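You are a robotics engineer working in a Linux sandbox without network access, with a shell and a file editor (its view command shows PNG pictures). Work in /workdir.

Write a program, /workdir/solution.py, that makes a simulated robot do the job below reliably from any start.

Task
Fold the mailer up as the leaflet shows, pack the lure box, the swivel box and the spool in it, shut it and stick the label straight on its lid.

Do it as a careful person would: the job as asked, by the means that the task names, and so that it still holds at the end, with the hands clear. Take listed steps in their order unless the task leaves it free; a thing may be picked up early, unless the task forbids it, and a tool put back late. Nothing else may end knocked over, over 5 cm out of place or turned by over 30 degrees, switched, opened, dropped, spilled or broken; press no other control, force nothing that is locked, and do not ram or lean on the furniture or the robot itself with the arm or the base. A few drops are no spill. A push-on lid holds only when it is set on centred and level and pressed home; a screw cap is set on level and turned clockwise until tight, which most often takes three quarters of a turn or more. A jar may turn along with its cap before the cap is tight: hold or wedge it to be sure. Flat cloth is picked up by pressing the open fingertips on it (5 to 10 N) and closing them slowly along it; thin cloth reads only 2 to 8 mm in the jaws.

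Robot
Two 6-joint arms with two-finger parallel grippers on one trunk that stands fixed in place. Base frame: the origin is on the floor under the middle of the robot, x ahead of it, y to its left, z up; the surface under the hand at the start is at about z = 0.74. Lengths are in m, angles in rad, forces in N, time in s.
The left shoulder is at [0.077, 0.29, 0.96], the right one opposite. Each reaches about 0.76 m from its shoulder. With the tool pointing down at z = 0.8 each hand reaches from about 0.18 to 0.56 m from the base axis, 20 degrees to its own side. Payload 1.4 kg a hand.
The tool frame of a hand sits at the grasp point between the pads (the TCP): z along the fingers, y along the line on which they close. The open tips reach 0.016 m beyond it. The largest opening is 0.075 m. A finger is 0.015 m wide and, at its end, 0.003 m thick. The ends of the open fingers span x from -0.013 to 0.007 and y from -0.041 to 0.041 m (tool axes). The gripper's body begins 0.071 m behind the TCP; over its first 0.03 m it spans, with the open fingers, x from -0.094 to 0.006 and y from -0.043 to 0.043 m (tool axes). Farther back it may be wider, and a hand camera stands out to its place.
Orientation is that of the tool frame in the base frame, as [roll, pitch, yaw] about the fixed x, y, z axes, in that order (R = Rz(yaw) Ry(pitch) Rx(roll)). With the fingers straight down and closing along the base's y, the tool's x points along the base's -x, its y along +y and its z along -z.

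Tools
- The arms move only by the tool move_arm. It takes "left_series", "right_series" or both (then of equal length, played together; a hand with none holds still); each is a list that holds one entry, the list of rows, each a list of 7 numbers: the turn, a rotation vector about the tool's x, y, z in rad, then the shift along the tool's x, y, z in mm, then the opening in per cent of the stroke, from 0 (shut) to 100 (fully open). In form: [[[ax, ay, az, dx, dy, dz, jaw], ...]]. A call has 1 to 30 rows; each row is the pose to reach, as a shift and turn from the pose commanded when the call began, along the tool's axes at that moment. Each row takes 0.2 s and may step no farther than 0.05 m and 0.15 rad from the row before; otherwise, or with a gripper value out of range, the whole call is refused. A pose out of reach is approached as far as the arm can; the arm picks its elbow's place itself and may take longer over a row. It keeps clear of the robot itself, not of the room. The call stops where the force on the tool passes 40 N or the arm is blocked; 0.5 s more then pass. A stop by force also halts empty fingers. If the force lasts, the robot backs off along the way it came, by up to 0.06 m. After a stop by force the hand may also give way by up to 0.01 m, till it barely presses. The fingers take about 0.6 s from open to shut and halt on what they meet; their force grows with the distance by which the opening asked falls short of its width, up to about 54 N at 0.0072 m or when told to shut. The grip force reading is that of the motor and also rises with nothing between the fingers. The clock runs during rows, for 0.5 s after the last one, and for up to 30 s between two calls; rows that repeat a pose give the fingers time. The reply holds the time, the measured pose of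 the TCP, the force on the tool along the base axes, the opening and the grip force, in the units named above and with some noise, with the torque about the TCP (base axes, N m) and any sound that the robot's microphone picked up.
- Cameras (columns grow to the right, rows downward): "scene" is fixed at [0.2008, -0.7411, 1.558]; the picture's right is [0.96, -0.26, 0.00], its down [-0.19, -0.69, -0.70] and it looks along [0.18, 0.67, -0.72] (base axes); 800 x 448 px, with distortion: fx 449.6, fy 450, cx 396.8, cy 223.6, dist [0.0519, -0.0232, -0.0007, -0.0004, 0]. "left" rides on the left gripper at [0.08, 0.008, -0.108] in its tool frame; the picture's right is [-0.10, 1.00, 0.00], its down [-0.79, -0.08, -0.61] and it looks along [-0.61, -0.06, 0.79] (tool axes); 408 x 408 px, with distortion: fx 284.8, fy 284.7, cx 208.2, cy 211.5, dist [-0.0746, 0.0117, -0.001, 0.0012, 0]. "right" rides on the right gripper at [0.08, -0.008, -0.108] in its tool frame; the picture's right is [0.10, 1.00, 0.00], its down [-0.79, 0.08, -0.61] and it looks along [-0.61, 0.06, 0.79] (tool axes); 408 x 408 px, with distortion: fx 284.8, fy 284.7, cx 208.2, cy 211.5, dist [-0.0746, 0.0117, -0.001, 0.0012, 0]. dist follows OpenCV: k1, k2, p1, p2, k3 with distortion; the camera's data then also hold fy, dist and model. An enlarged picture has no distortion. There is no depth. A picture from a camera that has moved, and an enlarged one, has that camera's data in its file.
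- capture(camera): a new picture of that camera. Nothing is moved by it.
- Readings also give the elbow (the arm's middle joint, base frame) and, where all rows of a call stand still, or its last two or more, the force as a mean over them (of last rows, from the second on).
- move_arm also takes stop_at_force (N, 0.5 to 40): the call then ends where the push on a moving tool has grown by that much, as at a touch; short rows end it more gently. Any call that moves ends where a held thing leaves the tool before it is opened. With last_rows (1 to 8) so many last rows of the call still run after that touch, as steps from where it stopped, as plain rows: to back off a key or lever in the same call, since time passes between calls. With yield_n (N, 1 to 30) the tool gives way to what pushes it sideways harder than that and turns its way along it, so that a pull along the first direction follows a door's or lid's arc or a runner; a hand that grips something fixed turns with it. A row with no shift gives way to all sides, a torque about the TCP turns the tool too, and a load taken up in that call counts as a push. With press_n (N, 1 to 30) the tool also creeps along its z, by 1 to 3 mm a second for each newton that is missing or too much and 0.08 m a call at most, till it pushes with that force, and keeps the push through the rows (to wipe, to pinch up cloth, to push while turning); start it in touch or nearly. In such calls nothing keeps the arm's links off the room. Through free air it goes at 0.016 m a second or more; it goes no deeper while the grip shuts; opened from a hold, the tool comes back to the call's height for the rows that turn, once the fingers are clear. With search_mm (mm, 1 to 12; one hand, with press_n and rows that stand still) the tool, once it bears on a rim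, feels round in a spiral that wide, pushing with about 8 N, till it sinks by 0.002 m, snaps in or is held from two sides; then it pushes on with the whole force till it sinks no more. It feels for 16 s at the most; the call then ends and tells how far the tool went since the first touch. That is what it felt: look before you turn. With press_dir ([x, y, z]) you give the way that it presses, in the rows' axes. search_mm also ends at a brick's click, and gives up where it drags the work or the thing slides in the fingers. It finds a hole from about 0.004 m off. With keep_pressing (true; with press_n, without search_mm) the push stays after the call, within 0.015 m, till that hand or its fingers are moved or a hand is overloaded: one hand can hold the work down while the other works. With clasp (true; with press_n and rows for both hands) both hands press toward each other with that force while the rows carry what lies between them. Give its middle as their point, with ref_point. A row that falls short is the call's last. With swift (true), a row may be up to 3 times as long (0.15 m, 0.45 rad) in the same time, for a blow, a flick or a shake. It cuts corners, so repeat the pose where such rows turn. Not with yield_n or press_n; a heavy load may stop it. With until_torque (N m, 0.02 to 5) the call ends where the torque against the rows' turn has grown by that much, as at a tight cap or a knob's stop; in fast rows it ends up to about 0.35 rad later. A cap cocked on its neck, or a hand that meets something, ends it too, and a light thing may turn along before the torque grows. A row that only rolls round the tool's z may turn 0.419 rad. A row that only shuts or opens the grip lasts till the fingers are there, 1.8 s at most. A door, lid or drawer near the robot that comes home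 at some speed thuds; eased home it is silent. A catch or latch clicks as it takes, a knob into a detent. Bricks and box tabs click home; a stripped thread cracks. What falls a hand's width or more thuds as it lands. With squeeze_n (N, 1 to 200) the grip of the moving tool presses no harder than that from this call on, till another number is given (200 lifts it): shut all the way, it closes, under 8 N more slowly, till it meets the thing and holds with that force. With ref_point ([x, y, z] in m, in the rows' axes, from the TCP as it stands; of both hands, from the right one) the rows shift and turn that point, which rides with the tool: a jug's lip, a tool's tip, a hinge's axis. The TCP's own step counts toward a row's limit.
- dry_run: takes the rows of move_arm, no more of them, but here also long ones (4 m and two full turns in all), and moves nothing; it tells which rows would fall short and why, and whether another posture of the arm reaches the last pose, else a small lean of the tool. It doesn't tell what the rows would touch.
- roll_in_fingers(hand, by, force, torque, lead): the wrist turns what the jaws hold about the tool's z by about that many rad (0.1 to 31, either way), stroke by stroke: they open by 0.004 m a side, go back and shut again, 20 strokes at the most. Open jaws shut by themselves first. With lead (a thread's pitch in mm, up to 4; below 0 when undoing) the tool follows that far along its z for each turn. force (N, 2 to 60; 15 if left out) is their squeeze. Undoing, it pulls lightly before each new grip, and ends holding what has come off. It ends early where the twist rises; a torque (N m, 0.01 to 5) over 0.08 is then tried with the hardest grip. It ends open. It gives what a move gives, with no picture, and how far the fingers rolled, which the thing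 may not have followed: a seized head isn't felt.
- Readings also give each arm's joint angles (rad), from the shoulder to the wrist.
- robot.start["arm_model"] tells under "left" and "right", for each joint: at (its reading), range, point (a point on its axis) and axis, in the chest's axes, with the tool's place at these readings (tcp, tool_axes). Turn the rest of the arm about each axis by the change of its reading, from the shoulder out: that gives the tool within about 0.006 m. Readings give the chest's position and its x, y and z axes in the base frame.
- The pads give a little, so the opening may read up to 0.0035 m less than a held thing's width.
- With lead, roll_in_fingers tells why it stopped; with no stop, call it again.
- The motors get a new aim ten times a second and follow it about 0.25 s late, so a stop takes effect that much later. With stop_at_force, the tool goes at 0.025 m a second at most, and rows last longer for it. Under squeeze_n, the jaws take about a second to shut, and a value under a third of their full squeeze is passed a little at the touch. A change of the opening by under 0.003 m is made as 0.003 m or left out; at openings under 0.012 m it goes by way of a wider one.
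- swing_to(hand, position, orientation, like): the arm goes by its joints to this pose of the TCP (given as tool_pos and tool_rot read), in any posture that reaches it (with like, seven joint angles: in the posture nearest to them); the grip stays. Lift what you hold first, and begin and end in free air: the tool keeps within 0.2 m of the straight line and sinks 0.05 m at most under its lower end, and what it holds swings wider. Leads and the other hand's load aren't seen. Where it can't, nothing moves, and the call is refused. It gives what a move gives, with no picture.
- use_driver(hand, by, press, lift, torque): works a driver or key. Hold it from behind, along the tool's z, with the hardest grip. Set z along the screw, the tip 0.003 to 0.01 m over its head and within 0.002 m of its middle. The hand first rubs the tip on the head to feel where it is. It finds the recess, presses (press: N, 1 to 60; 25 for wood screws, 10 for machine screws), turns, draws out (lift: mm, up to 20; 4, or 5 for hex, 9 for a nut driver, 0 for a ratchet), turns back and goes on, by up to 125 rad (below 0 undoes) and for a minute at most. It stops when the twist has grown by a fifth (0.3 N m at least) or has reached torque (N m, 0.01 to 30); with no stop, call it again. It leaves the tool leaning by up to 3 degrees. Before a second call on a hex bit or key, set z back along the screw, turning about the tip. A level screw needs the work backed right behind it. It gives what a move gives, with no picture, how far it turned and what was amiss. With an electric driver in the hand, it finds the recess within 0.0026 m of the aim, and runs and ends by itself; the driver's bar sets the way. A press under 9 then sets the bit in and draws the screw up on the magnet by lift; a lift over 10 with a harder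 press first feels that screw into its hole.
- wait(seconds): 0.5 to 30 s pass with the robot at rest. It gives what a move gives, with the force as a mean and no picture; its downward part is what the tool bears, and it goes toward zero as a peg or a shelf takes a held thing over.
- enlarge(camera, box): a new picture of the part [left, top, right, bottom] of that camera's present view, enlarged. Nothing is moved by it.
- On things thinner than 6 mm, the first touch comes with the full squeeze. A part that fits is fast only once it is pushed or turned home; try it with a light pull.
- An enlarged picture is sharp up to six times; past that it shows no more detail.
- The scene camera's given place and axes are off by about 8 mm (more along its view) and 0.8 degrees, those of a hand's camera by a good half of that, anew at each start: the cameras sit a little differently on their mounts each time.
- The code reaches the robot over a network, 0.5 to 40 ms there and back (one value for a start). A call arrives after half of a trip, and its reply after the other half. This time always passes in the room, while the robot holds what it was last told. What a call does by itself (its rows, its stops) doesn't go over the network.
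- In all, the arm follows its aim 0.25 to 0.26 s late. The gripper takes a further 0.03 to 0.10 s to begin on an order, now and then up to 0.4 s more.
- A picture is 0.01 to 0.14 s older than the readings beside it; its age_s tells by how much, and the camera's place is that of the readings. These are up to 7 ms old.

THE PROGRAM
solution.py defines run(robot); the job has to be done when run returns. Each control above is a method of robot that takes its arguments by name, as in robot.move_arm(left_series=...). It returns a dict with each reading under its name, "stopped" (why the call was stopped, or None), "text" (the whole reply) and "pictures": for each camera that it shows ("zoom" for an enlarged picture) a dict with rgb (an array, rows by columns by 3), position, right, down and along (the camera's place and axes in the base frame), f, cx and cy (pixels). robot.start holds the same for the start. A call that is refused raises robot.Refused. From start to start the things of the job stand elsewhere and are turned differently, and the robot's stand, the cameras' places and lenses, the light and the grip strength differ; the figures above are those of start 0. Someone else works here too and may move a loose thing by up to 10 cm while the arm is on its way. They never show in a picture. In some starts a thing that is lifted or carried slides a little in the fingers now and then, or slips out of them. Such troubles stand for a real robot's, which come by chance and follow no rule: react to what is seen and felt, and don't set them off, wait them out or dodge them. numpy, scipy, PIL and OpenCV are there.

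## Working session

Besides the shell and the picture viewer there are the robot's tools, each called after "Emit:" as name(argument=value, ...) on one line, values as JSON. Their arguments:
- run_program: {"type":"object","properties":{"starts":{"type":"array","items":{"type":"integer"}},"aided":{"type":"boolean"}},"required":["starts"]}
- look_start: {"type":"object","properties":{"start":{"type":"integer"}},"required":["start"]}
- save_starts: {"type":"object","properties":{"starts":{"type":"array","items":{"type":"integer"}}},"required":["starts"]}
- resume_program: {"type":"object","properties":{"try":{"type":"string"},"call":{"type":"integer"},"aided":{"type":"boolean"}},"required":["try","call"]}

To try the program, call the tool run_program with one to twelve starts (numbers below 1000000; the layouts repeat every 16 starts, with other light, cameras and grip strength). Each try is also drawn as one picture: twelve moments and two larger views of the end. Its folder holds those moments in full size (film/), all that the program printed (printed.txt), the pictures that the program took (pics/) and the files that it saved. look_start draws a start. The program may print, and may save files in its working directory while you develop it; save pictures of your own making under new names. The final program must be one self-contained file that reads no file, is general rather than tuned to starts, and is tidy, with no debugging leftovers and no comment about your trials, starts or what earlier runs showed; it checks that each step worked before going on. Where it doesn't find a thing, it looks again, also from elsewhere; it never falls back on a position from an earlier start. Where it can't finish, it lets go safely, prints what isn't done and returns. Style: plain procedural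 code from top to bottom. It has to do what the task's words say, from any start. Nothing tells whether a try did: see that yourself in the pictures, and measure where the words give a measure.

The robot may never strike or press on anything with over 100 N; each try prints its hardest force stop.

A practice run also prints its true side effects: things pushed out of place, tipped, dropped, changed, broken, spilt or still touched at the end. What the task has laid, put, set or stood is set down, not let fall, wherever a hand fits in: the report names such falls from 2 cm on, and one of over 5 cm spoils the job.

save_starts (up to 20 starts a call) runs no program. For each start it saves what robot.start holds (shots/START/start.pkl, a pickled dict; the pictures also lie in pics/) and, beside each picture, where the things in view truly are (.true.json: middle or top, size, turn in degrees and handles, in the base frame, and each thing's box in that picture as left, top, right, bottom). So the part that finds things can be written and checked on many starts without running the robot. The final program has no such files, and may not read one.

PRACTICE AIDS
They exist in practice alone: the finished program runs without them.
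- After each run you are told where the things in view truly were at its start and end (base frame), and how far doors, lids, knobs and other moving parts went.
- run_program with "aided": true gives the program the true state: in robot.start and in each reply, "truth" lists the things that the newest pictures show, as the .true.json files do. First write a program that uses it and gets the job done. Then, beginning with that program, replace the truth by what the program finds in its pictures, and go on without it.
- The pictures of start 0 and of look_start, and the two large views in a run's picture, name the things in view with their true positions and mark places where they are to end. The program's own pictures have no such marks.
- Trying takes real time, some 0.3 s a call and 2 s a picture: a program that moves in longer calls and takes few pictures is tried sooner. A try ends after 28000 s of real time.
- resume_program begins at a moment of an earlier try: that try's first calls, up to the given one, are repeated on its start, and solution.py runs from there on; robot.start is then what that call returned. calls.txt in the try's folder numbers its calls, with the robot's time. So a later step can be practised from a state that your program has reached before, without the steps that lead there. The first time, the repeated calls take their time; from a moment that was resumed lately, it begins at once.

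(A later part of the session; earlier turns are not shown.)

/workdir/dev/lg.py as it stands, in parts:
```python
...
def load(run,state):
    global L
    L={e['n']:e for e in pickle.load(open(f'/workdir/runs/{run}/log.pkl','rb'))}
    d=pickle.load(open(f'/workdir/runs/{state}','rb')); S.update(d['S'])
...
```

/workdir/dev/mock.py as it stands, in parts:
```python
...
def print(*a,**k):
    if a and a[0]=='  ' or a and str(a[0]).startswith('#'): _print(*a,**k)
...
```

```bash
cd /workdir; cat src/50_moves.py src/60_fold.py src/70_shut.py
```

```text
# ---------------------------------------------------------------- moves in the mailer's frame (mm, degrees, N)
# A move is written for the right hand on the mailer's right side, and mirrored for the left hand.

EX, EY = np.array([1.0, 0, 0]), np.array([0, 1.0, 0])


def mirror(h, v):
    return np.asarray(v, float) * [-SIDE[h], 1, 1]


def at(h, p, heading, lean, roll=0, tilt=0, finger=0):
    """Like pointing(); tilt leans the fingers on to the left of the heading.
    The point that comes to p lies `finger` mm from the middle, along the line on which they close."""
    s = -SIDE[h]
    heading, lean, tilt, roll = np.radians([90 + s * (heading - 90), lean, s * tilt, s * roll])
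    R = turn(2, heading) @ turn(1, -lean) @ turn(0, tilt) @ turn(2, roll) @ np.diag([-1.0, 1, -1])
    return S['box'] @ frame(mirror(h, p) / 1000, R) @ frame([0, -s * finger / 1000, 0])


def on(name, angles, T):
    """A pose on the flat blank, carried along with a panel as that is folded."""
    return S['box'] @ panel(name, angles) @ inv(S['box']) @ T


def along(h, force):
    return mirror(h, force) @ S['box'][:3, :3].T


def miss(h):
    """How far the fingertips are from their aim."""
    return mirror(h, 1000 * (hand(h)[:3, 3] - S['aim'][h][:3, 3]) @ S['box'][:3, :3])


def raised(T, mm):
    return shifted(T, UP * mm / 1000)


def backed(T, mm):
    return T @ frame([0, 0, -mm / 1000])


def ramp(t, *knots):
    """Straight lines through the knots (t, value, value, ...)."""
    knots = np.array(knots, float)
    return np.squeeze([np.interp(t, knots[:, 0], column) for column in knots[:, 1:].T])


def swing(hinge, out, angle, radius, off=0, inward=UP):
    """A point of a flap that lies along `out` when flat: `radius` from its hinge, `off` to its inner side."""
    c, s = np.cos(np.radians(angle)), np.sin(np.radians(angle))
    return np.asarray(hinge) + (radius * c - off * s) * out + (radius * s + off * c) * inward


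def need(done, what='a move was cut short'):
    if not done:
        raise Failed(what)


def go(h, *stops, **options):
    need(move(h, *stops, **options))


def follow(h, poses, forces=None, jaw=None, rest=1, **options):
    need(play({h: list(poses) + [poses[-1]] * rest}, None if jaw is None else {h: jaw},
              None if forces is None else {h: along(h, forces)}, **options))


def travel(h, *stops, jaw=None):
    """Go through free air, from stop to stop."""
    follow(h, [T for A, B in zip((S['aim'][h],) + stops, stops) for T in arc(h, A, B)], jaw=jaw, rest=0)


def aside(h):
    """Out of the other hand's way, above the mailer's flaps."""
    x, y = S['box'][:2, 3]
    return pointing([x - 0.07, y + 0.26 * SIDE[h], 0.9], -12 * SIDE[h], 5)


def hold(h, T, force=18):
    """Come down with shut fingers and keep pressing."""
    go(h, raised(T, 25), raised(T, 6), T, jaw=0)
    go(h, T, push=-force * UP, rest=2)


def let_go(h, mm=30):
    go(h, S['aim'][h], push=np.zeros(3), rest=1)
    go(h, raised(S['aim'][h], mm))


def stand_aside(h):
    let_go(h, 45)
    travel(h, aside(h))


def peel(h, pose, out, radius, top, lift, bear, jaw):
    """Raise a flat flap: a finger bears on its edge, low down, and carries it up by friction."""
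    beyond = shifted(pose(0), along(h, 0.009 * out))
    travel(h, raised(beyond, 45), jaw=jaw)
    go(h, raised(beyond, 8), rest=1)
    go(h, raised(beyond, -3), step=0.003, rest=1)
    felt = (miss(h)[2] - 3) * UP
    go(h, raised(beyond, felt[2]), push=-3 * UP)
    go(h, raised(pose(0), felt[2]), step=0.002, push=along(h, -bear * out - 3 * UP), rest=2)
    felt = along(h, felt + (miss(h) @ out) * out) / 1000
    print('  bears', miss(h), felt*1000)
    angles = np.r_[0, 1, 3, 6, np.arange(10, top + 0.1, 5)]
    follow(h, [shifted(pose(a), felt) for a in angles],
           [swing(0, out, a, -ramp(a, (20, bear), (50, 0.6 * bear)), ramp(a, (0, -3), (1, 0), (14, lift))) for a in angles])
    print('  top', miss(h))
    return miss(h) @ swing(0, out, top, -1) < 10.5


# ---------------------------------------------------------------- folding the mailer up

PINCH_X, PINCH_TILT, PINCH_PRESS = 45, 33, 13
# Rolling a side over: on_side's figures from row to row.
ROLL = [(0, 13, 5, 73, 26, 0, 14, 15, 0), (4, 32, 12, 73, 26, 0, 16, 18, 0), (9, 60, 13, 73, 26, 0, 16, 26, 0),
        (12, 75, 14, 50, 0, 0, 12, 30, -4), (16, 91, 15, 50, 0, 0, 8, 33, -4), (22, 91, 45, 48, 0, 62, 0, 33, -4),
        (27, 91, 75, 48, 0, 62, 0, 30, -3), (31, 91, 100, 48, 0, 60, 0, 30, -2), (37, 91, 135, 48, 0, 47, 0, 30, -2),
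        (43, 91, 165, 50, 0, 27, 0, 30, -2), (45, 90, 173, 50, 0, 21, 0, 30, -1.5)]


def lead(slope):
    """The angle at which a hand takes the front wall when that slopes by this angle."""
    return slope + ramp(slope, (30, 18), (55, 0))


def fork(h, slope, floor, radius, off, opening):
    """The pose with the outer fingertip `off` mm from the front wall, which slopes by one angle, the floor by the other."""
    foot = swing([PINCH_X, 47.5, 1.5], -EY, floor, 95)
    return at(h, swing(foot, -EY, slope, radius, off), 90, 90 - lead(slope), 90, PINCH_TILT, 0.375 * opening)


def wall_pinch(h, angle):
    """The pose at which the hand that has taken the front wall holds it at this angle."""
    T = at(h, swing([PINCH_X, -47.5, 1.5], -EY, angle, 41), 90, 90 - angle, 90, PINCH_TILT)
    return S['held'][h] @ inv(S['box']) @ T


def behind_lid(h, angle):
    """The pose with the shut fingers behind the lid as it rises: first under its wing, then farther in."""
    yaw, dip, roll, x, radius, off = ramp(angle, (15, 14, 35, 15, 128, 126, -16), (40, 0, 26, 25, 126, 126, -13),
                                          (58, -12, 15, 60, 115, 124, -12), (70, -18, 7, 85, 85, 120, -10),
                                          (80, -20, 1, 90, 64, 114, -7), (100, -26, -5, 90, 58, 110, -6))
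    yaw, dip, roll = np.radians([yaw, dip, roll])
    z = mirror(h, [-np.cos(dip) * np.cos(yaw), np.cos(dip) * np.sin(yaw), -np.sin(dip)])
    across = -SIDE[h] * unit(np.cross(UP, z))
    R = np.c_[across, np.cross(z, across), z] @ turn(2, -SIDE[h] * roll)
    return on('back', {'back': angle}, S['box'] @ frame(mirror(h, [x, 47.5 + radius, off]) / 1000, R))


def behind_back_ear(h, angle, wall, off=0):
    heading, lean, gap = ramp(angle, (0, 171, 50, -9), (40, 168, 48, -6), (80, 160, 42, -4), (125, 150, 32, -3))
    wall += 11 * np.cos(np.radians(angle))
    rise, inward = swing(0, EY, wall, 1), swing(0, EY, wall, 0, 1)
    return at(h, swing(np.array([89.8, 47.5, 1.5]) + 24 * rise, EX, angle, 31, gap + off, inward), heading, lean, -90)


def before_front_ear(h, angle, wall, off=-5):
    rise, inward = swing(0, -EY, wall, 1), swing(0, -EY, wall, 0, 1)
    return at(h, swing(np.array([89.8, -47.5, 1.5]) + 45 * rise, EX, angle, 30, off, inward), 90, 90 - wall, 90, 38)


def on_side(h, outer, inner, radius, depth, width, lean, tilt, off):
    """The pose with the inner finger, `depth` from its tip, on the inner wall's outside, `radius` from its crease."""
    apex = swing(swing([93.2, -0.3 * depth, 1.5], EX, outer, 73.2), EX, outer + inner / 2, 6.7)
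    T = at(h, swing(apex, EX, outer + inner, radius, off), 180, lean, -90, -tilt, width / 2 + 0.23 * depth)
    return backed(T, -depth)


def tip_up_front():
    """Bend the flat blank at the back wall's foot, so that the front wall stays up in the air."""
    holder = at('right', [42, 102, 2], 178, 45)
    travel('right', raised(holder, 40), jaw=0)
    hold('right', holder)

    def pose(angle, beyond=0):
        return at('left', swing([34, 47.5, 0], -EY, angle, 168 + beyond), 90, 10, 90, finger=37.5)

    for attempt in range(3):
        carried = peel('left', pose, -EY, 168, 80, 1.9, 6, 100)
        see('V')
        follow('left', [pose(a) for a in range(74, 30, -5)] + [shifted(pose(32, 18), along('left', [0.02, 0, 0.02]))], [0, 0, 0])
        if carried:
            break


def take_front_wall(h, slope, floor=0):
    """Fork the front wall's edge and shut the fingers on it."""
    below, opening = (-22, 80) if floor else (-20, 55)
    ready = fork(h, slope, floor, 94, below - 2, opening)
    travel(h, raised(ready, 45), jaw=opening)
    go(h, ready, step=0.012, rest=1)
    go(h, fork(h, slope, floor, 41, below, opening), step=0.012, rest=1)
    openings = [j for j in (65, 50, 35, 22, 0, 0, 0, 0) if j < opening]
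    follow(h, [fork(h, slope, floor, 41, ramp(j, (0, -1), (35, -14), (opening, below)), j) for j in openings], jaw=openings)
    need(S['reply'][h + '_grip_width'] > 0.0008, 'the fingers missed the front wall')
    S['wall'], S['held'][h] = lead(slope), S['box']


def turn_front_wall(h, angle):
    angles = np.linspace(S['wall'], angle, int(abs(angle - S['wall']) / 4) + 3)[1:]
    follow(h, [wall_pinch(h, t) for t in angles], [0, 0, -PINCH_PRESS])
    S['wall'] = angle


def release_front_wall(h):
    follow(h, [S['aim'][h]] * 5, [[0, 0, -4], [0, 0, 0]], jaw=[0, 0, 20, 35, 45])
    go(h, backed(S['aim'][h], 55), raised(backed(S['aim'][h], 55), 30), step=0.015)
    travel(h, aside(h))


def hand_over(h):
    """This hand takes the front wall from the other one."""
    take_front_wall(h, S['wall'])
    turn_front_wall(h, S['wall'])
    release_front_wall(OTHER[h])


def fold_back_ear(h, wall):
    T = at(h, [122, 47.5 + 22 / np.tan(np.radians(wall)), 6], 171, 50, -90)
    before = shifted(T, along(h, 0.034 * EX))
    travel(h, raised(before, 50) @ frame([0, 0, -0.02]), jaw=0)
    go(h, before, step=0.015, rest=1)
    go(h, T, step=0.008)
    angles = np.arange(0, 126, 7)
    inward = swing(0, EY, wall, 0, 1)
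    follow(h, [behind_back_ear(h, e, wall) for e in angles], [swing(0, EX, e, 0, ramp(e, (0, 0.5), (20, 3.4)), inward) for e in angles])
    see('back ear top', h)
    follow(h, [behind_back_ear(h, e, wall, -5) for e in range(114, 50, -12)], [0, 0, 0])
    go(h, backed(S['aim'][h], 60))


def fold_front_ear(h, wall):
    T = before_front_ear(h, 0, wall, -16)
    travel(h, raised(backed(S['aim'][h], 30), 30), backed(T, 70), jaw=0)
    go(h, T, step=0.012)
    angles = np.arange(0, 176, 8)
    inward = swing(0, -EY, wall, 0, 1)
    follow(h, [before_front_ear(h, e, wall) for e in angles], [swing(0, EX, e, 0, ramp(e, (0, 0.5), (20, 3.7)), inward) for e in angles])
    see('front ear top', h)
    follow(h, [before_front_ear(h, e, wall, -10) for e in range(165, 70, -12)], [0, 0, 0])
    go(h, raised(backed(S['aim'][h], 40), 40))


def rock(h, start, end):
    """Tip the mailer, held by its front wall, so that the flap on its far side comes off the table."""
    pivot = S['held'][h] @ frame(mirror(h, [0.0932, 0, 0]))
    held = inv(pivot) @ wall_pinch(h, S['wall'])
    follow(h, [pivot @ frame(R=turn(1, -SIDE[h] * np.radians(a))) @ held for a in np.linspace(start, end, 6)[1:]],
           [0, 0, -1 if end else -PINCH_PRESS], rest=2)


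def roll_side(h):
    """Raise the side flap, roll its inner wall over the ears and squeeze the walls together."""
    T = on_side(h, *ramp(0, *ROLL))
    before = shifted(T, along(h, 0.018 * EX))
    travel(h, raised(before, 60), jaw=0)
    rock(OTHER[h], 0, 7)
    go(h, before, step=0.015, rest=1)
    go(h, T, step=0.004, push=along(h, -2 * EX), rest=2)
    rock(OTHER[h], 7, 0); see('scooped')
    path = [ramp(t, *ROLL) for t in range(1, 46)]
    forces = [swing(0, EX, p[0] + p[1], -ramp(t, (5, 2), (12, 0)), ramp(t, (0, 1.3), (16, 1.5), (19, 3.5), (39, 3.5), (45, 1)))
              for t, p in enumerate(path, 1)]
    follow(h, [on_side(h, *p) for p in path], forces, [p[4] / 0.75 for p in path], rest=0)
    T = on_side(h, 90, 180, 50, 0, 9.7, 0, 30, -1.5)
    go(h, T, jaw=0, push=np.zeros(3), rest=4)
    need(0.007 < S['reply'][h + '_grip_width'] < 0.0105, 'the side did not fold flat')
    for squeeze, drag in ((9, 19), (15, 27)):
        go(h, T, rest=3, squeeze_n=squeeze)
        follow(h, [T] * 6, -np.linspace(drag / 3, drag, 6)[:, None] * UP, rest=1)
        clicked = 'click' in S['reply']['text']
        see('dragged', h); print(clicked, miss(h))
        if clicked:
            break
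    move(h, raised(T, -8), push=np.zeros(3))
    go(h, S['aim'][h], jaw=40, rest=3, squeeze_n=200)
    go(h, raised(backed(S['aim'][h], 45), 38))
    return clicked


def raise_back_wall(h, start):
    T = behind_lid(h, start - 3)
    travel(h, raised(backed(T, 60), 60), jaw=0)
    go(h, backed(T, 40), T, step=0.012)
    angles = np.r_[np.arange(start, 58, 4), np.arange(60, 99, 2)]
    follow(h, [behind_lid(h, t) for t in angles],
           [swing(0, EY, t, 0, ramp(t, (start, 0), (76, 2.4), (86, 6))) for t in angles])
    see('back top'); print(miss(h))
    go(h, behind_lid(h, 86), push=np.zeros(3))
    travel(h, at(h, [175, 58, 125], 178, 62, -75), aside(h))


# ---------------------------------------------------------------- shutting the mailer

# Folding a wing: the front fingertip's place (x, y) and the opening, from row to row.
WING = [(0, 126, 60, 0), (3, 126, 48, 0), (6, 123, 32, 0), (9, 114, 17, 17), (12, 100, 6, 45), (15, 85, 2, 52),
        (18, 70, 4, 48), (21, 56, 12, 39), (24, 46, 22, 28), (27, 39, 31, 19), (29, 36, 37, 13)]


def on_wing(h, x, y, width):
    return at(h, [x, y + width / 2, 120], 180, 62)


def fold_wing(h):
    """Sweep the wing round and squeeze it flat against the lid, so that it springs back to a right angle."""
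    T = on_wing(h, 126, 64, 0)
    travel(h, shifted(T, along(h, [0.05, 0, 0.01])), jaw=0)
    go(h, T)
    path = [ramp(t, *WING) for t in range(30)]
    forces = [swing(0, EX, np.degrees(np.arctan2(50 - y, x - 82)), 0, ramp(t, (2, 0), (5, 3), (19, 3), (26, 0)), -EY)
              for t, (x, y, _) in enumerate(path)]
    follow(h, [on_wing(h, *p) for p in path], forces, [p[2] / 0.75 for p in path], rest=2)
    see('wing', h); print(miss(h), S['reply'][h+'_grip_width'])
    go(h, S['aim'][h], jaw=0, rest=3)
    see('wing shut', h); print(miss(h), S['reply'][h+'_grip_width'])
    path = [(36, 30, 22), (46, 10, 43), (62, -6, 60), (85, -16, 70), (110, -16, 70)]
    follow(h, [on_wing(h, *ramp(t, *[(k, *p) for k, p in enumerate(path)])) for t in np.arange(0, 4.1, 0.5)],
           jaw=[ramp(t, *[(k, p[2] / 0.75) for k, p in enumerate(path)]) for t in np.arange(0, 4.1, 0.5)], rest=0)


def tuck_pinch(h, angle):
    return on('tuck', {'back': 90, 'lid': -angle / 14, 'tuck': angle}, at(h, [45, 246, 1.5], 225, 90, -90))


def bend_tuck(h):
    T = tuck_pinch(h, 0)
    travel(h, backed(T, 65), jaw=50)
    go(h, T, rest=1)
    go(h, T, jaw=0, rest=3)
    see('pinched', h); print(miss(h), S['reply'][h+'_grip_width'])
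    follow(h, [tuck_pinch(h, t) for t in np.arange(0, 87, 5)], [[0, 0, -3], [0, 0, -6]])
    see('tuck', h); print(miss(h))
    follow(h, [tuck_pinch(h, t) for t in np.arange(80, 40, -7)], [0, 0, -2])
    go(h, S['aim'][h], jaw=40, push=np.zeros(3), rest=3)
    go(h, backed(S['aim'][h], 70))


def astride(h, lid, tuck, lean):
    """The pose and the opening (mm) with the near fingertip on the tuck flap and the far one on or behind the lid."""
    angles = {'back': 90, 'lid': lid, 'tuck': tuck}
    near = 1000 * put(panel('tuck', angles), [0.015, 0.2124 + ramp(lid, (20, 0.044), (55, 0.037)), -0.001])
    face, across = panel('lid', angles), swing(0, EY, lean, 1)
    width = max((1000 * face[:3, 3] - near) @ face[:3, 2] / (across @ face[:3, 2]), ramp(tuck, (75, 70), (112, 35)))
    return at(h, near + across * width / 2, 90, lean, 90, 25), width


def on_lid(h, lid, lean, width):
    """The pose with the far fingertip on the lid."""
    spot = 1000 * put(panel('lid', {'back': 90, 'lid': lid}), [0.015, 0.181, -0.001])
    return at(h, spot - swing(0, EY, lean, width / 2), 90, lean, 90, 25)


def shut_lid(h, lid, tuck):
    knots = [(0, lid, tuck - 8, 10, 0, 0), (2, lid + 1, tuck, 10, 0, 0), (6, 8, 55, 10, 0.6, 3), (10, 7, 75, 10, 2.4, 6),
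             (15, 7, 100, 10, 2.4, 5.5), (19, 10, 120, 12, 1.2, 4.5), (24, 36, 124, 18, 0, 4.5), (30, 62, 120, 24, 0, 4.5)]
    path = [ramp(t, *knots) for t in range(31)]
    poses, widths = zip(*[astride(h, *p[:3]) for p in path])
    travel(h, raised(poses[0], 40), jaw=widths[0] / 0.75)
    go(h, poses[0])
    for a,b in ((0,7),(7,11),(11,16),(16,20),(20,25),(25,31)):
        follow(h, poses[a:b], [[0, p[3], -p[4]] for p in path[a:b]], np.array(widths[a:b]) / 0.75, rest=0)
        see(f'shut {path[b-1]}'); print(miss(h), S['reply'][h+'_grip_width'])
    mark('in')
    path = [(63, 55), (64, 65), (65, 75)] + [(a, 75) for a in range(68, 94, 3)]
    follow(h, [on_lid(h, a, 24, w) for a, w in path], [-ramp(a, (62, 7), (92, 12)) * UP for a, _ in path],
           [w / 0.75 for _, w in path], rest=2)
    see('down'); print(miss(h))
    let_go(h, 50)
```

```bash
cd /workdir; cat dev/dbg.py dev/chk.py dev/lg.py dev/mk.sh; cat dev/e26.py; sed -n '/^def body/,$p' runs/043_start0/solution.py
```

```text
# ======================= development only
import signal, pickle, time, os, sys, json, traceback
np.set_printoptions(precision=1, suppress=True, linewidth=170)
LOG=[]
class Spy:
    def __init__(s, robot, n=0): s.r=robot; s.start=robot.start; s.Refused=robot.Refused; s.n=n; s.truth={}; s.eat(robot.start)
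    def eat(s,r):
        s.fresh=set()
        for t in r.get('truth',[]): s.truth[t['name']]=t; s.fresh.add(t['name'])
    def __getattr__(s,name):
        def f(**k):
            r=getattr(s.r,name)(**k); s.n+=1; s.eat(r)
            LOG.append(dict(n=s.n,name=name,args={a:b for a,b in k.items() if 'series' not in a},r={a:b for a,b in r.items() if a!='pictures'},order={h:S['order'][h].copy() for h in HANDS},aim={h:S['aim'][h].copy() for h in HANDS},pics=r.get('pictures')))
            odd=[x for x in r['text'].split('\n') if 'reach' in x or 'sound' in x or 'heard' in x]
            if r.get('stopped') or odd: print('  !',s.n,r.get('stopped'),odd)
            return r
        return f
SHORT={'front wall':'F','back wall':'B','lid':'Lid','tuck flap':'Tuck'}
for a,b in (('left','l'),('right','r')):
    SHORT.update({a+' front ear':b+'fe',a+' back ear':b+'be',a+' outer wall':b+'O',a+' wall top':b+'T',a+' inner wall':b+'I',a+' lid wing':b+'W'})
def true_box():
    m=S['robot'].truth['mailer']; return flat(*m['centre'][:2],np.radians(m['yaw']))
def say(tag):
    R=S['robot']; m=R.truth.get('mailer')
    s=' '.join(f"{v}{'' if 'mailer '+k in R.fresh else '~'}={R.truth['mailer '+k]['now']:.0f}" for k,v in SHORT.items() if 'mailer '+k in R.truth and abs(R.truth['mailer '+k]['now'])>0.7)
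    print(f"[{R.n}] {tag}:",(f"M({m['centre'][0]*1000:.0f},{m['centre'][1]*1000:.0f},{m['centre'][2]*1000:.0f},y{m['yaw']:.0f},t{m['tilt']})" if m else ''),s)
def lag(h): 
    M=S.get('box',np.eye(4)); return (M[:3,:3].T@(hand(h)[:3,3]-S['aim'][h][:3,3])*1000).round(1)
def snap(name,r=0.17,c=None):
    if 'sc' not in S: S['sc']=picture('scene')
    p=S['sc']; c=S['box'][:3,3]+[0,0,0.04] if c is None else c; u=project(p,c); w=r*p['f']/np.linalg.norm(c-p['T'][:3,3])
    z=picture('scene',[max(0,u[0]-w*1.5),max(0,u[1]-w*.85),min(799,u[0]+w*1.5),min(447,u[1]+w*.85)])
    cv2.imwrite(f"s{S['robot'].n:03d}_{name}.png",z['rgb'][...,::-1]); return z
def mark(name):
    pickle.dump(dict(n=S['robot'].n,truth=S['robot'].truth,S={k:v for k,v in S.items() if k!='robot'}),open(f'state_{name}.pkl','wb')); print('== mark',name,S['robot'].n)
def resume(robot,path):
    d=pickle.load(open(path,'rb')); S.update(d['S']); S['robot']=Spy(robot,d['n']); S['robot'].truth={**d['truth'],**S['robot'].truth}
def guarded(body,seconds):
    def ring(*a): raise TimeoutError('watchdog')
    signal.signal(signal.SIGALRM,ring); signal.alarm(seconds)
    try: body()
    except Exception: traceback.print_exc(file=sys.stdout)
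    finally:
        signal.alarm(0); pickle.dump(LOG,open('log.pkl','wb'))
def force(h): return (S['box'][:3,:3].T@S['reply'][h+'_contact_force']).round(1)
def start_cal(robot):
    begin(Spy(robot)); M=true_box()
    play({h:arc(h,S['aim'][h],parked(h)) for h in HANDS})
    print('res',calibrate(M),len(S['fits']),S['places'])
    mark('cal')
KEYS={'front':'front wall','back':'back wall','lid':'lid','tuck':'tuck flap'}
for s_,n_ in ((-1,'left'),(1,'right')):
    KEYS.update({('front ear',s_):n_+' front ear',('back ear',s_):n_+' back ear',('outer',s_):n_+' outer wall',('top',s_):n_+' wall top',('inner',s_):n_+' inner wall',('wing',s_):n_+' lid wing'})
def true_angles():
    t=S['robot'].truth; return {k:t['mailer '+v]['now'] for k,v in KEYS.items() if 'mailer '+v in t}
def pt(name,p,a): return put(panel(name,a),np.array(p)/1000)*1000
def dry(paths):
    ser={}
    for h,p in paths.items():
        st=TO_TIP@inv(forward(h,S['order'][h])); 
        ser[h+'_series']=[[[*map(float,rotvec(D)),*map(float,1000*D[:3,3]),float(S['jaw'][h])] for D in [st@T@inv(TO_TIP) for T in p]]]
    return S['robot'].r.dry_run(**ser)['text']
def two(p,heading,lean,side,roll,off=(0,0,0)):
    """lean toward heading, then lean by side (deg) toward heading+90"""
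    R=turn(2,np.radians(heading))@turn(1,-np.radians(lean))@turn(0,np.radians(side))@turn(2,np.radians(roll))@np.diag([-1.0,1,-1])
    return S['box']@frame(np.array(p)/1000,R)@frame(-np.array(off)/1000)
def both(stops,step=0.02,rest=1,**k):
    paths={h:[] for h in stops}; cur={h:S['aim'][h] for h in stops}
    for i in range(len(next(iter(stops.values())))):
        n=max(len(line(cur[h],stops[h][i],step)) for h in stops)
        for h in stops:
            A,B=cur[h],stops[h][i]; v,d=rotvec(inv(A)@B),B[:3,3]-A[:3,3]
            paths[h]+=[frame(A[:3,3]+d*j/n,A[:3,:3]@cv2.Rodrigues(v*j/n)[0]) for j in range(1,n+1)]; cur[h]=B
    return play({h:p+p[-1:]*rest for h,p in paths.items()},**k)
def tbox():
    m=S['robot'].truth['mailer']; return shifted(true_box()@frame([0,0.0475*(np.cos(np.radians(m['tilt']))-1),0]),[-0.0015,-0.0035,0])
def rebox(): picture('scene'); S['box']=tbox()
def see(tag,cam='scene',box=False):
    picture(cam); say(tag); a=true_angles()
    if box: S['box']=tbox()
    return a
def rel(h,name):
    T=inv(tbox()@panel(name,true_angles()))@hand(h); print('   tip',h[0],'on',name,T[:3,3]*1000,'z',T[:3,2].round(2)*100,'w',S['reply'][h+'_grip_width'])
# offline clearance tool: exec after src files
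import glob
for f_ in sorted(glob.glob('/workdir/src/[1-8]*.py')): exec(open(f_).read())
exec(open('/workdir/dev/dbg.py').read())
from scipy.spatial import ConvexHull
S['offset']={h:np.zeros(6) for h in HANDS}
S['box']=flat(0.42,0.02,-np.pi/2)
def rect(x0,x1,y0,y1): return [(x0,y0),(x1,y0),(x1,y1),(x0,y1)]
POLY={'floor':rect(-93.2,93.2,-47.5,47.5),'front':rect(-89.8,89.8,-120.5,-47.5),'back':rect(-89.8,89.8,47.5,120.5),'lid':rect(-82,82,120.5,212.4),
 'tuck':[(-77.4,212.4),(77.4,212.4),(77.4,262),(60,280),(-60,280),(-77.4,262)]}
ear=[(89.8,51),(133.2,53),(133.2,102.5),(108.6,117.3),(89.8,118.7)]
for s in (-1,1):
    for n,p in (('back ear',ear),('front ear',[(x,-y) for x,y in ear]),('outer',rect(93.2,166.4,-49,49)),('top',rect(166.4,173.1,-44.7,44.7)),('inner',[(173.1,-44.7),(244.2,-41.7),(244.2,41.7),(173.1,44.7)]),
      ('wing',[(82,122),(92.1,124.6),(113.9,133.3),(138.2,153.7),(146,163),(146,183.5),(82,206.3)])): POLY[(n,s)]=[(s*x,y) for x,y in p]
def _pts(p):
    p=np.array(p,float); e=[a+(b-a)*t for a,b in zip(p,np.roll(p,-1,0)) for t in np.arange(0,1,2/np.linalg.norm(b-a))]
    g=np.mgrid[p[:,0].min():p[:,0].max():4,p[:,1].min():p[:,1].max():4].reshape(2,-1).T; E=ConvexHull(p).equations
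    return np.c_[(q:=np.vstack([e,g[(g@E[:,:2].T+E[:,2]).max(1)<0]])),np.full(len(q),1.5)]/1000
PTS={k:_pts(p) for k,p in POLY.items()}
def box_(x0,x1,y0,y1,z0,z1): return [(x,y,z) for x in(x0,x1) for y in(y0,y1) for z in(z0,z1)]
def parts(jaw):
    w=jaw*.375; P={}
    for s in(-1,1):
        P['f%+d'%s]=[(x,s*(w+t),z) for z,x0,th in((0,-6,2.5),(-29,-39,6.5)) for x in(x0,6) for t in(0,th)]
        P['F%+d'%s]=[(x,s*(w+t),z) for z,x0,th in((-29,-39,6.5),(-76,-94,22),(-87,-94,22)) for x in(x0,6) for t in(0,th)]
    P['body']=box_(-96,7,-44,44,-126,-87); P['motor']=box_(-80,-8,-36,36,-215,-126); P['cam']=box_(58,103,-25,25,-150,-112); P['brk']=box_(0,70,-18,18,-145,-122)
    return {k:np.array(v)/1000 for k,v in P.items()}
_E={}
def eqs(jaw):
    j=round(jaw)
    if j not in _E: _E[j]={k:(v,np.unique(ConvexHull(v).equations.round(6),axis=0)) for k,v in parts(j).items()}
    return _E[j]
def nm(k): return k if isinstance(k,str) else k[0].replace(' ','_')+'%+d'%k[1]
def gaps(T,jaw,ang,lim=8,M=None):
    M=S['box'] if M is None else M; out={}
    for k,p in PTS.items():
        q=put(inv(T)@M@panel(k,ang),p)
        d={n:(q@E[:,:3].T+E[:,3]).max(1).min()*1000-1.5 for n,(v,E) in eqs(jaw).items()}; n=min(d,key=d.get)
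        if d[n]<lim: out[nm(k)]=f'{n}:{d[n]:.0f}'
    return out
def check(h,T,jaw,ang,tag='',lim=8,other=None,M=None):
    q=joints_for(h,T); m=np.minimum(q-LIMITS[:,0],LIMITS[:,1]-q); V={k:put(T,v[0]) for k,v in eqs(jaw).items()}
    hi=np.vstack([v for k,v in V.items() if k[0]!='f']); al=np.vstack(list(V.values())); mid=al[np.abs(al[:,1])<0.42]
    s=f'{tag} {h[0]} room {np.degrees(m.min()):.0f}(j{m.argmin()+1}) z{(hi[:,2].min()-TABLE)*1000:.0f} x{mid[:,0].min()*1000 if len(mid) else 999:.0f}'
    if other is not None: s+=' apart %.0f'%(apart_(h,T,other)*1000)
    print(s,' '.join(f'{k}={v}' for k,v in gaps(T,jaw,ang,lim,M).items()))
SPH=[(np.array(w),g) for w,g in [([[0.0, -50.1, 16.1, 22.0, 170.0], [0.0, 133.2, -31.2, 81.8, 50.0], [0.0, 190.4, 41.4, 82.9, 15.9], [0.0, 258.8, 2.4, 58.9, 42.9], [1.0, -4.2, -8.6, -6.3, 42.4], [1.0, 40.1, 1.8, 14.1, 40.9], [1.0, 78.9, -1.2, 81.2, 27.9], [2.0, -8.4, -21.7, 47.3, 12.9], [2.0, 31.7, 73.7, 2.8, 0.4], [3.0, -41.0, 55.4, -95.4, 10.8], [3.0, -72.7, -19.3, -87.5, 31.6], [3.0, 81.8, 24.9, -141.5, 26.2], [3.0, -82.6, 35.4, -107.2, 17.3], [3.0, -19.2, 3.3, -75.7, 31.9], [3.0, -13.0, -25.6, -14.3, 30.2]], 0.04454690396200822), ([[0.0, -38.1, 11.2, 23.7, 163.2], [0.0, 145.5, -34.3, 82.8, 44.5], [0.0, 186.5, 29.8, 85.6, 21.7], [0.0, 246.1, -18.2, 54.4, 35.5], [1.0, 36.1, 14.9, 2.6, 29.0], [1.0, 109.6, -17.3, -6.0, 13.2], [1.0, 36.4, -5.3, 37.4, 35.3], [2.0, 3.9, -1.9, 78.2, 29.3], [2.0, 38.6, 64.6, 15.5, -4.7], [3.0, -83.3, 35.0, -106.8, 17.4], [3.0, -80.5, -17.5, -93.3, 23.5], [3.0, 94.3, 20.0, -143.2, 20.7], [3.0, -47.2, -14.7, -64.4, 33.9], [3.0, -23.2, 14.2, -87.7, 29.8], [3.0, 11.8, -27.2, -1.9, 23.6]], 0.04193580981540673)]]
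def links(h,T):
    q=joints_for(h,T); s=SIDE[h]; R=turn(2,-s*q[0]); p=np.array([0.06,0.3*s,0.96])+R@[0.02,0,0]; out=[]
    for a,l in ((q[1],[0,0,0.264]),(q[2]-np.pi/2,[0.245,0,0.06]),(q[3],[0.074,0,0])):
        R=R@turn(1,a); out.append(frame(p,R)); p=p+R@l
    return np.array(out[1:]+[frame(p,R@turn(2,s*(q[4]-np.pi/2))),T])
def apart_(h,A,B,why=False):
    La,Lb=links(h,A),links(OTHER[h],B); r=[]
    for w,g in SPH:
        own=w[:,0].astype(int); f=lambda L:np.einsum('kij,kj->ki',L[own,:3,:3],w[:,1:4]/1000)+L[own,:3,3]
        d=np.linalg.norm(f(La)[:,None]-f(Lb)[None],axis=2)-(w[:,4,None]+w[:,4])/1000+g*((own[:,None]==3)&(own==3)); r.append((d.min(),np.unravel_index(d.argmin(),d.shape)))
    return [(round(d*1000),int(i),int(j)) for d,(i,j) in r] if why else min(d for d,_ in r)
def ordered(h,T,F):
    q=joints_for(h,T); return forward(h,q+sag(h,q,np.array(F,float)))
PLACES=((0.41,0.05),(0.46,-0.03),(0.46,0.06))
def search(h,tips,states,others=(),jaw=0,ignore=(),heads=range(0,360,15),leans=(0,10,20,30,40,50,58),rolls=range(-180,180,30),top=6,push=18):
    """states: list of (angles, move of the blank); others: poses of other hand in mailer frame"""
    out=[]; B=S['box']; S['box']=np.eye(4); Ms=[flat(x,y,-np.pi/2) for x,y in PLACES]
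    V0=np.vstack([v[0] for k,v in eqs(jaw).items() if k[0]!='f'])
    for p in tips:
      for hd in heads:
        for lean in leans:
          for roll in rolls:
            T=at(h,p,hd,lean,roll); V=put(T,V0)
            if V[:,2].min()<0.012 or put(Ms[0],V)[:,0].min()<0.19: continue
            r=np.degrees(min(room(h,M@T) for M in Ms))
            if r<8: continue
            a=min([apart_(h,ordered(h,M@T,[0,0,-push]),M@O)*1000 for O in others for M in Ms]+[99])
            if a<-5: continue
            g=min([float(v.split(':')[1]) for ang,M in states for k,v in gaps(T,jaw,ang,20,M).items() if k not in ignore]+[20])
            out.append((min(g,r*0.8,a),g,round(r),round(a),tuple(p),hd,lean,roll))
    S['box']=B
    for o in sorted(out,reverse=True)[:top]: print('  score %.0f gap %.0f room %d apart %d'%o[:4],*o[4:])
def trace(h,steps,other=None,ignore=(),lim=8,places=None):
    """steps() -> list of (tag,T,jaw,angles); other() -> pose"""
    rows={}
    for i,(x,y) in enumerate(places or PLACES):
        S['box']=flat(x,y,-np.pi/2)
        for tag,T,jaw,ang in steps():
            q=joints_for(h,T); m=np.degrees(np.minimum(q-LIMITS[:,0],LIMITS[:,1]-q)); r=rows.setdefault(tag,dict(room=(99,0),apart=99,x=999))
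            r['room']=min(r['room'],(round(m.min()),int(m.argmin())+1)); V={k:put(T,v[0]) for k,v in eqs(jaw).items()}; r['x']=min(r['x'],round(np.vstack(list(V.values()))[:,0].min()*1000))
            if other: r['apart']=min(r['apart'],round(1000*apart_(h,T,other())))
            if i==0:
                r['z']=round((np.vstack([v for k,v in V.items() if k[0]!='f'])[:,2].min()-TABLE)*1000); r['g']=' '.join(f'{k}={v}' for k,v in gaps(T,jaw,ang,lim).items() if not k.startswith(tuple(ignore) or '#')); r['q']=np.degrees(q).round().astype(int)
                if other:
                    O=other(); P=np.vstack([a+(b-a)*t for v,_ in eqs(0).values() for a in v for b in v for t in (0,.25,.5)]); P=put(inv(T)@O,P)
                    d=min((P@E[:,:3].T+E[:,3]).max(1).min() for _,E in eqs(jaw).values())*1000
                    if d<25: r['g']+=' HAND:%.0f'%d
    for tag,r in rows.items(): print(f"{tag} room{r['room']} ap{r['apart']} x{r['x']} z{r['z']} q{r['q'][3:]} {r['g']}")
PLACES=((0.40,0.04),(0.45,0.04),(0.43,0.0))
import pickle,sys
exec(open('/workdir/dev/chk.py').read())
def load(run,state):
    global L
    L={e['n']:e for e in pickle.load(open(f'/workdir/runs/{run}/log.pkl','rb'))}
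    d=pickle.load(open(f'/workdir/runs/{state}','rb')); S.update(d['S'])
def show(h,ns):
    for n in ns:
        e=L[n]; M=S['box']
        if h+'_tool_pos' in e['r']:
            S['reply']=e['r']; print(n,e['name'],'at',(inv(M)@hand(h))[:3,3]*1000,'aim',(inv(M)@e['aim'][h])[:3,3]*1000,'w',e['r'][h+'_grip_width'],'F',M[:3,:3].T@e['r'][h+'_contact_force'],end=' ')
        else: print(n,e['name'],end=' ')
        T={t['name']:t for t in e['r'].get('truth',[])}
        print((put(inv(M),T['mailer']['centre'])*1000,T['mailer']['yaw']) if 'mailer' in T else '',' '.join(f"{v}={T['mailer '+k]['now']:.0f}" for k,v in SHORT.items() if 'mailer '+k in T and abs(T['mailer '+k]['now'])>1.5))
#!/bin/bash
cd /workdir; cat src/[1-8]*.py dev/dbg.py "$@" > solution.py; python3 -m pyflakes solution.py 2>/dev/null | grep -v "imported but\|redefinition" ; python3 -c "import ast;ast.parse(open('solution.py').read())"; date
def run(robot):
    def body():
        resume(robot,'/workdir/runs/049_start0/state_T.pkl')
        travel('right',aside('right'))
        shut_lid('right',6,35); travel('right',aside('right'),parked('right'))
        see('done',box=True); snap('done'); mark('S')
    guarded(body,600)
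```

```bash
cd /workdir; tail -40 runs/043_start0/solution.py; echo ------; tail -30 runs/049_start0/solution.py; echo -----; cat dev/e18.py; echo ----; cat shots/0/000_scene.true.json 2>/dev/null || cat shots/0/pics/000_scene.true.json | python3 -c "import json,sys; [print(t) for t in json.load(sys.stdin) if not t['name'].startswith('mailer ')]"
```

```text
    return S['robot'].r.dry_run(**ser)['text']
def two(p,heading,lean,side,roll,off=(0,0,0)):
    """lean toward heading, then lean by side (deg) toward heading+90"""
    R=turn(2,np.radians(heading))@turn(1,-np.radians(lean))@turn(0,np.radians(side))@turn(2,np.radians(roll))@np.diag([-1.0,1,-1])
    return S['box']@frame(np.array(p)/1000,R)@frame(-np.array(off)/1000)
def both(stops,step=0.02,rest=1,**k):
    paths={h:[] for h in stops}; cur={h:S['aim'][h] for h in stops}
    for i in range(len(next(iter(stops.values())))):
        n=max(len(line(cur[h],stops[h][i],step)) for h in stops)
        for h in stops:
            A,B=cur[h],stops[h][i]; v,d=rotvec(inv(A)@B),B[:3,3]-A[:3,3]
            paths[h]+=[frame(A[:3,3]+d*j/n,A[:3,:3]@cv2.Rodrigues(v*j/n)[0]) for j in range(1,n+1)]; cur[h]=B
    return play({h:p+p[-1:]*rest for h,p in paths.items()},**k)
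def tbox():
    m=S['robot'].truth['mailer']; return shifted(true_box()@frame([0,0.0475*(np.cos(np.radians(m['tilt']))-1),0]),[-0.0015,-0.0035,0])
def rebox(): picture('scene'); S['box']=tbox()
def see(tag,cam='scene',box=False):
    picture(cam); say(tag); a=true_angles()
    if box: S['box']=tbox()
    return a
def rel(h,name):
    T=inv(tbox()@panel(name,true_angles()))@hand(h); print('   tip',h[0],'on',name,T[:3,3]*1000,'z',T[:3,2].round(2)*100,'w',S['reply'][h+'_grip_width'])
def run(robot):
    def body():
        resume(robot,'/workdir/runs/026_start0/state_std.pkl'); rebox(); S['held']={}
        for h in HANDS: travel(h,aside(h))
        tip_up_front(); a=see('V',box=True)['back']; need(a>20); mark('V')
        take_front_wall('left',a,a); stand_aside('right')
        go('left',wall_pinch('left',S['wall']),push=-6*UP,step=0.008,rest=1); turn_front_wall('left',82); B=see('82',box=True)['back']; mark('P')
        fold_back_ear('right',B); see('be',box=True); fold_front_ear('right',82); see('ears',box=True); mark('E1')
        hand_over('right'); B=see('handed',box=True)['back']; mark('H1')
        fold_back_ear('left',B); see('be',box=True); fold_front_ear('left',82); turn_front_wall('right',90); see('ears',box=True); mark('E2')
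        roll_side('left'); print(press_side('left',8)); see('left',box=True); mark('R1')
        hand_over('left'); see('handed',box=True); mark('H2')
        roll_side('right'); B=see('right',box=True)['back']; mark('R2')
        raise_back_wall('right',B); see('up',box=True); mark('U')
        travel('right',aside('right')); print(press_side('right',17)); travel('right',aside('right')); release_front_wall('left'); see('free',box=True); print(press_side('left',17))
        for h in HANDS: travel(h,parked(h))
        see('done',box=True); snap('done'); mark('F')
    guarded(body,1200)
------
    """lean toward heading, then lean by side (deg) toward heading+90"""
    R=turn(2,np.radians(heading))@turn(1,-np.radians(lean))@turn(0,np.radians(side))@turn(2,np.radians(roll))@np.diag([-1.0,1,-1])
    return S['box']@frame(np.array(p)/1000,R)@frame(-np.array(off)/1000)
def both(stops,step=0.02,rest=1,**k):
    paths={h:[] for h in stops}; cur={h:S['aim'][h] for h in stops}
    for i in range(len(next(iter(stops.values())))):
        n=max(len(line(cur[h],stops[h][i],step)) for h in stops)
        for h in stops:
            A,B=cur[h],stops[h][i]; v,d=rotvec(inv(A)@B),B[:3,3]-A[:3,3]
            paths[h]+=[frame(A[:3,3]+d*j/n,A[:3,:3]@cv2.Rodrigues(v*j/n)[0]) for j in range(1,n+1)]; cur[h]=B
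    return play({h:p+p[-1:]*rest for h,p in paths.items()},**k)
def tbox():
    m=S['robot'].truth['mailer']; return shifted(true_box()@frame([0,0.0475*(np.cos(np.radians(m['tilt']))-1),0]),[-0.0015,-0.0035,0])
def rebox(): picture('scene'); S['box']=tbox()
def see(tag,cam='scene',box=False):
    picture(cam); say(tag); a=true_angles()
    if box: S['box']=tbox()
    return a
def rel(h,name):
    T=inv(tbox()@panel(name,true_angles()))@hand(h); print('   tip',h[0],'on',name,T[:3,3]*1000,'z',T[:3,2].round(2)*100,'w',S['reply'][h+'_grip_width'])
def run(robot):
    def body():
        resume(robot,'/workdir/runs/047_start0/state_R2.pkl')
        raise_back_wall('right',28); see('up',box=True); mark('U')
        fold_wing('right'); see('wingR',box=True); mark('W1')
        hand_over('right'); see('handed',box=True)
        fold_wing('left'); travel('left',aside('left')); release_front_wall('right'); see('wingL',box=True); mark('W2')
        bend_tuck('right'); travel('right',aside('right'),parked('right'))
        see('done',box=True); snap('done'); mark('T')
    guarded(body,600)
-----
def tip_at(h,p,z):
    return pointing([p[0],p[1],TABLE+z],np.degrees(np.arctan2(p[1]-0.3*SIDE[h],p[0]-0.06)),22)
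def slide(goal,d):
    M=S['box']; a,b=np.array([M[0,3],M[1,3],yaw_of(M)]),np.array(goal)
    C=lambda h,g:-SIDE[h]*np.array([0.1385+g,d*(0.055+g),0])
    play({h:arc(h,S['aim'][h],tip_at(h,put(M,C(h,0.009)),0.04)) for h in HANDS},{h:0 for h in HANDS})
    both({h:[tip_at(h,put(M,C(h,0.009)),0.008)] for h in HANDS},rest=0); both({h:[tip_at(h,put(M,C(h,0.009)),-0.003)] for h in HANDS},step=0.004); print([where(h) for h in HANDS])
    z={h:hand(h)[2,3]-TABLE for h in HANDS}
    n=int(max(np.linalg.norm(b[:2]-a[:2]),0.15*abs(b[2]-a[2]))/0.008)+1
    Ms=[flat(*(a+(b-a)*k/n)) for k in range(n+1)]
    both({h:[tip_at(h,put(M,C(h,0.009)),z[h]),tip_at(h,put(M,C(h,-0.006)),z[h])] for h in HANDS},step=0.005); print([where(h) for h in HANDS])
    play({h:[tip_at(h,put(m,C(h,-0.006)),z[h]) for m in Ms+Ms[-1:]] for h in HANDS}); S['box']=Ms[-1]; print([where(h) for h in HANDS])
    both({h:[tip_at(h,put(Ms[-1],C(h,0.008)),z[h]+0.001),tip_at(h,put(Ms[-1],C(h,0.008)),0.05)] for h in HANDS},step=0.01)
def run(robot):
    def body():
        resume(robot,'/workdir/runs/010_start0/state_cal.pkl')
        slide([0.44,0.0,-np.pi/2],-1); rebox(); say('slid'); mark('std')
        H=at([0,0,2],180,35,-90)
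        play({'right':arc('right',S['aim']['right'],shifted(H,[0,0,0.03])),'left':arc('left',S['aim']['left'],at([-250,-25,40],0,10,90,(0,37.5,0)))},{'left':100})
        move('right',H); move('right',H,push=[0,0,-12],rest=2); print('hold',where('right')); mark('held')
        for mode,lean,N,d in (('in',10,1.5,2),('in',10,3,2),('in',10,5,2),('in',10,3,5),('in',2,3,2),('in',-5,3,2),('in',20,3,2),('in',30,3,2),('out',10,3,2),('out',18,3,2),('out',30,3,2)):
            R=S['box'][:3,:3]
            off=(0,37.5,0) if mode=='in' else (0,-2.5,0); jaw=100 if mode=='in' else 0
            L=lambda x,z:at([x,-25,z],0,lean,90,off)
            move('left',L(-251,20),L(-251,8),jaw=jaw,rest=1); move('left',L(-251,-3),step=0.003,rest=1); w0=where('left',off); z=w0[2]
            move('left',L(-251,z),L(-244,z),step=0.003); move('left',L(-244,z),push=R@[N,0,0],rest=2); w1=where('left',off); f1=force('left')
            th=np.arange(0,18.1,d)/151; V=0.8*np.minimum(1,th/0.1)
            play({'left':[L(-93-151*np.cos(t),z+151*np.sin(t)) for t in list(th)+[th[-1]]]},push={'left':[R@[N*np.cos(t)+v*np.sin(t),0,-N*np.sin(t)+v*np.cos(t)] for t,v in zip(th,V)]})
            picture('left'); e=pt(('inner',-1),[-244,0,0],true_angles())[2]
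            print(mode,lean,N,d,w0,w1,f1,'->',where('left',off),force('left'),'EDGE %.1f'%e)
            move('left',L(-256,20),push=[0,0,0],rest=1); picture('left'); S['box']=shifted(true_box(),[-0.003,-0.0035,0])
        say('end')
    guarded(body,500)
----
  File "<string>", line 1, in <module>
    import json,sys; [print(t) for t in json.load(sys.stdin) if not t['name'].startswith('mailer ')]
                                                                    ~^^^^^^^^
TypeError: string indices must be integers, not 'str'
```

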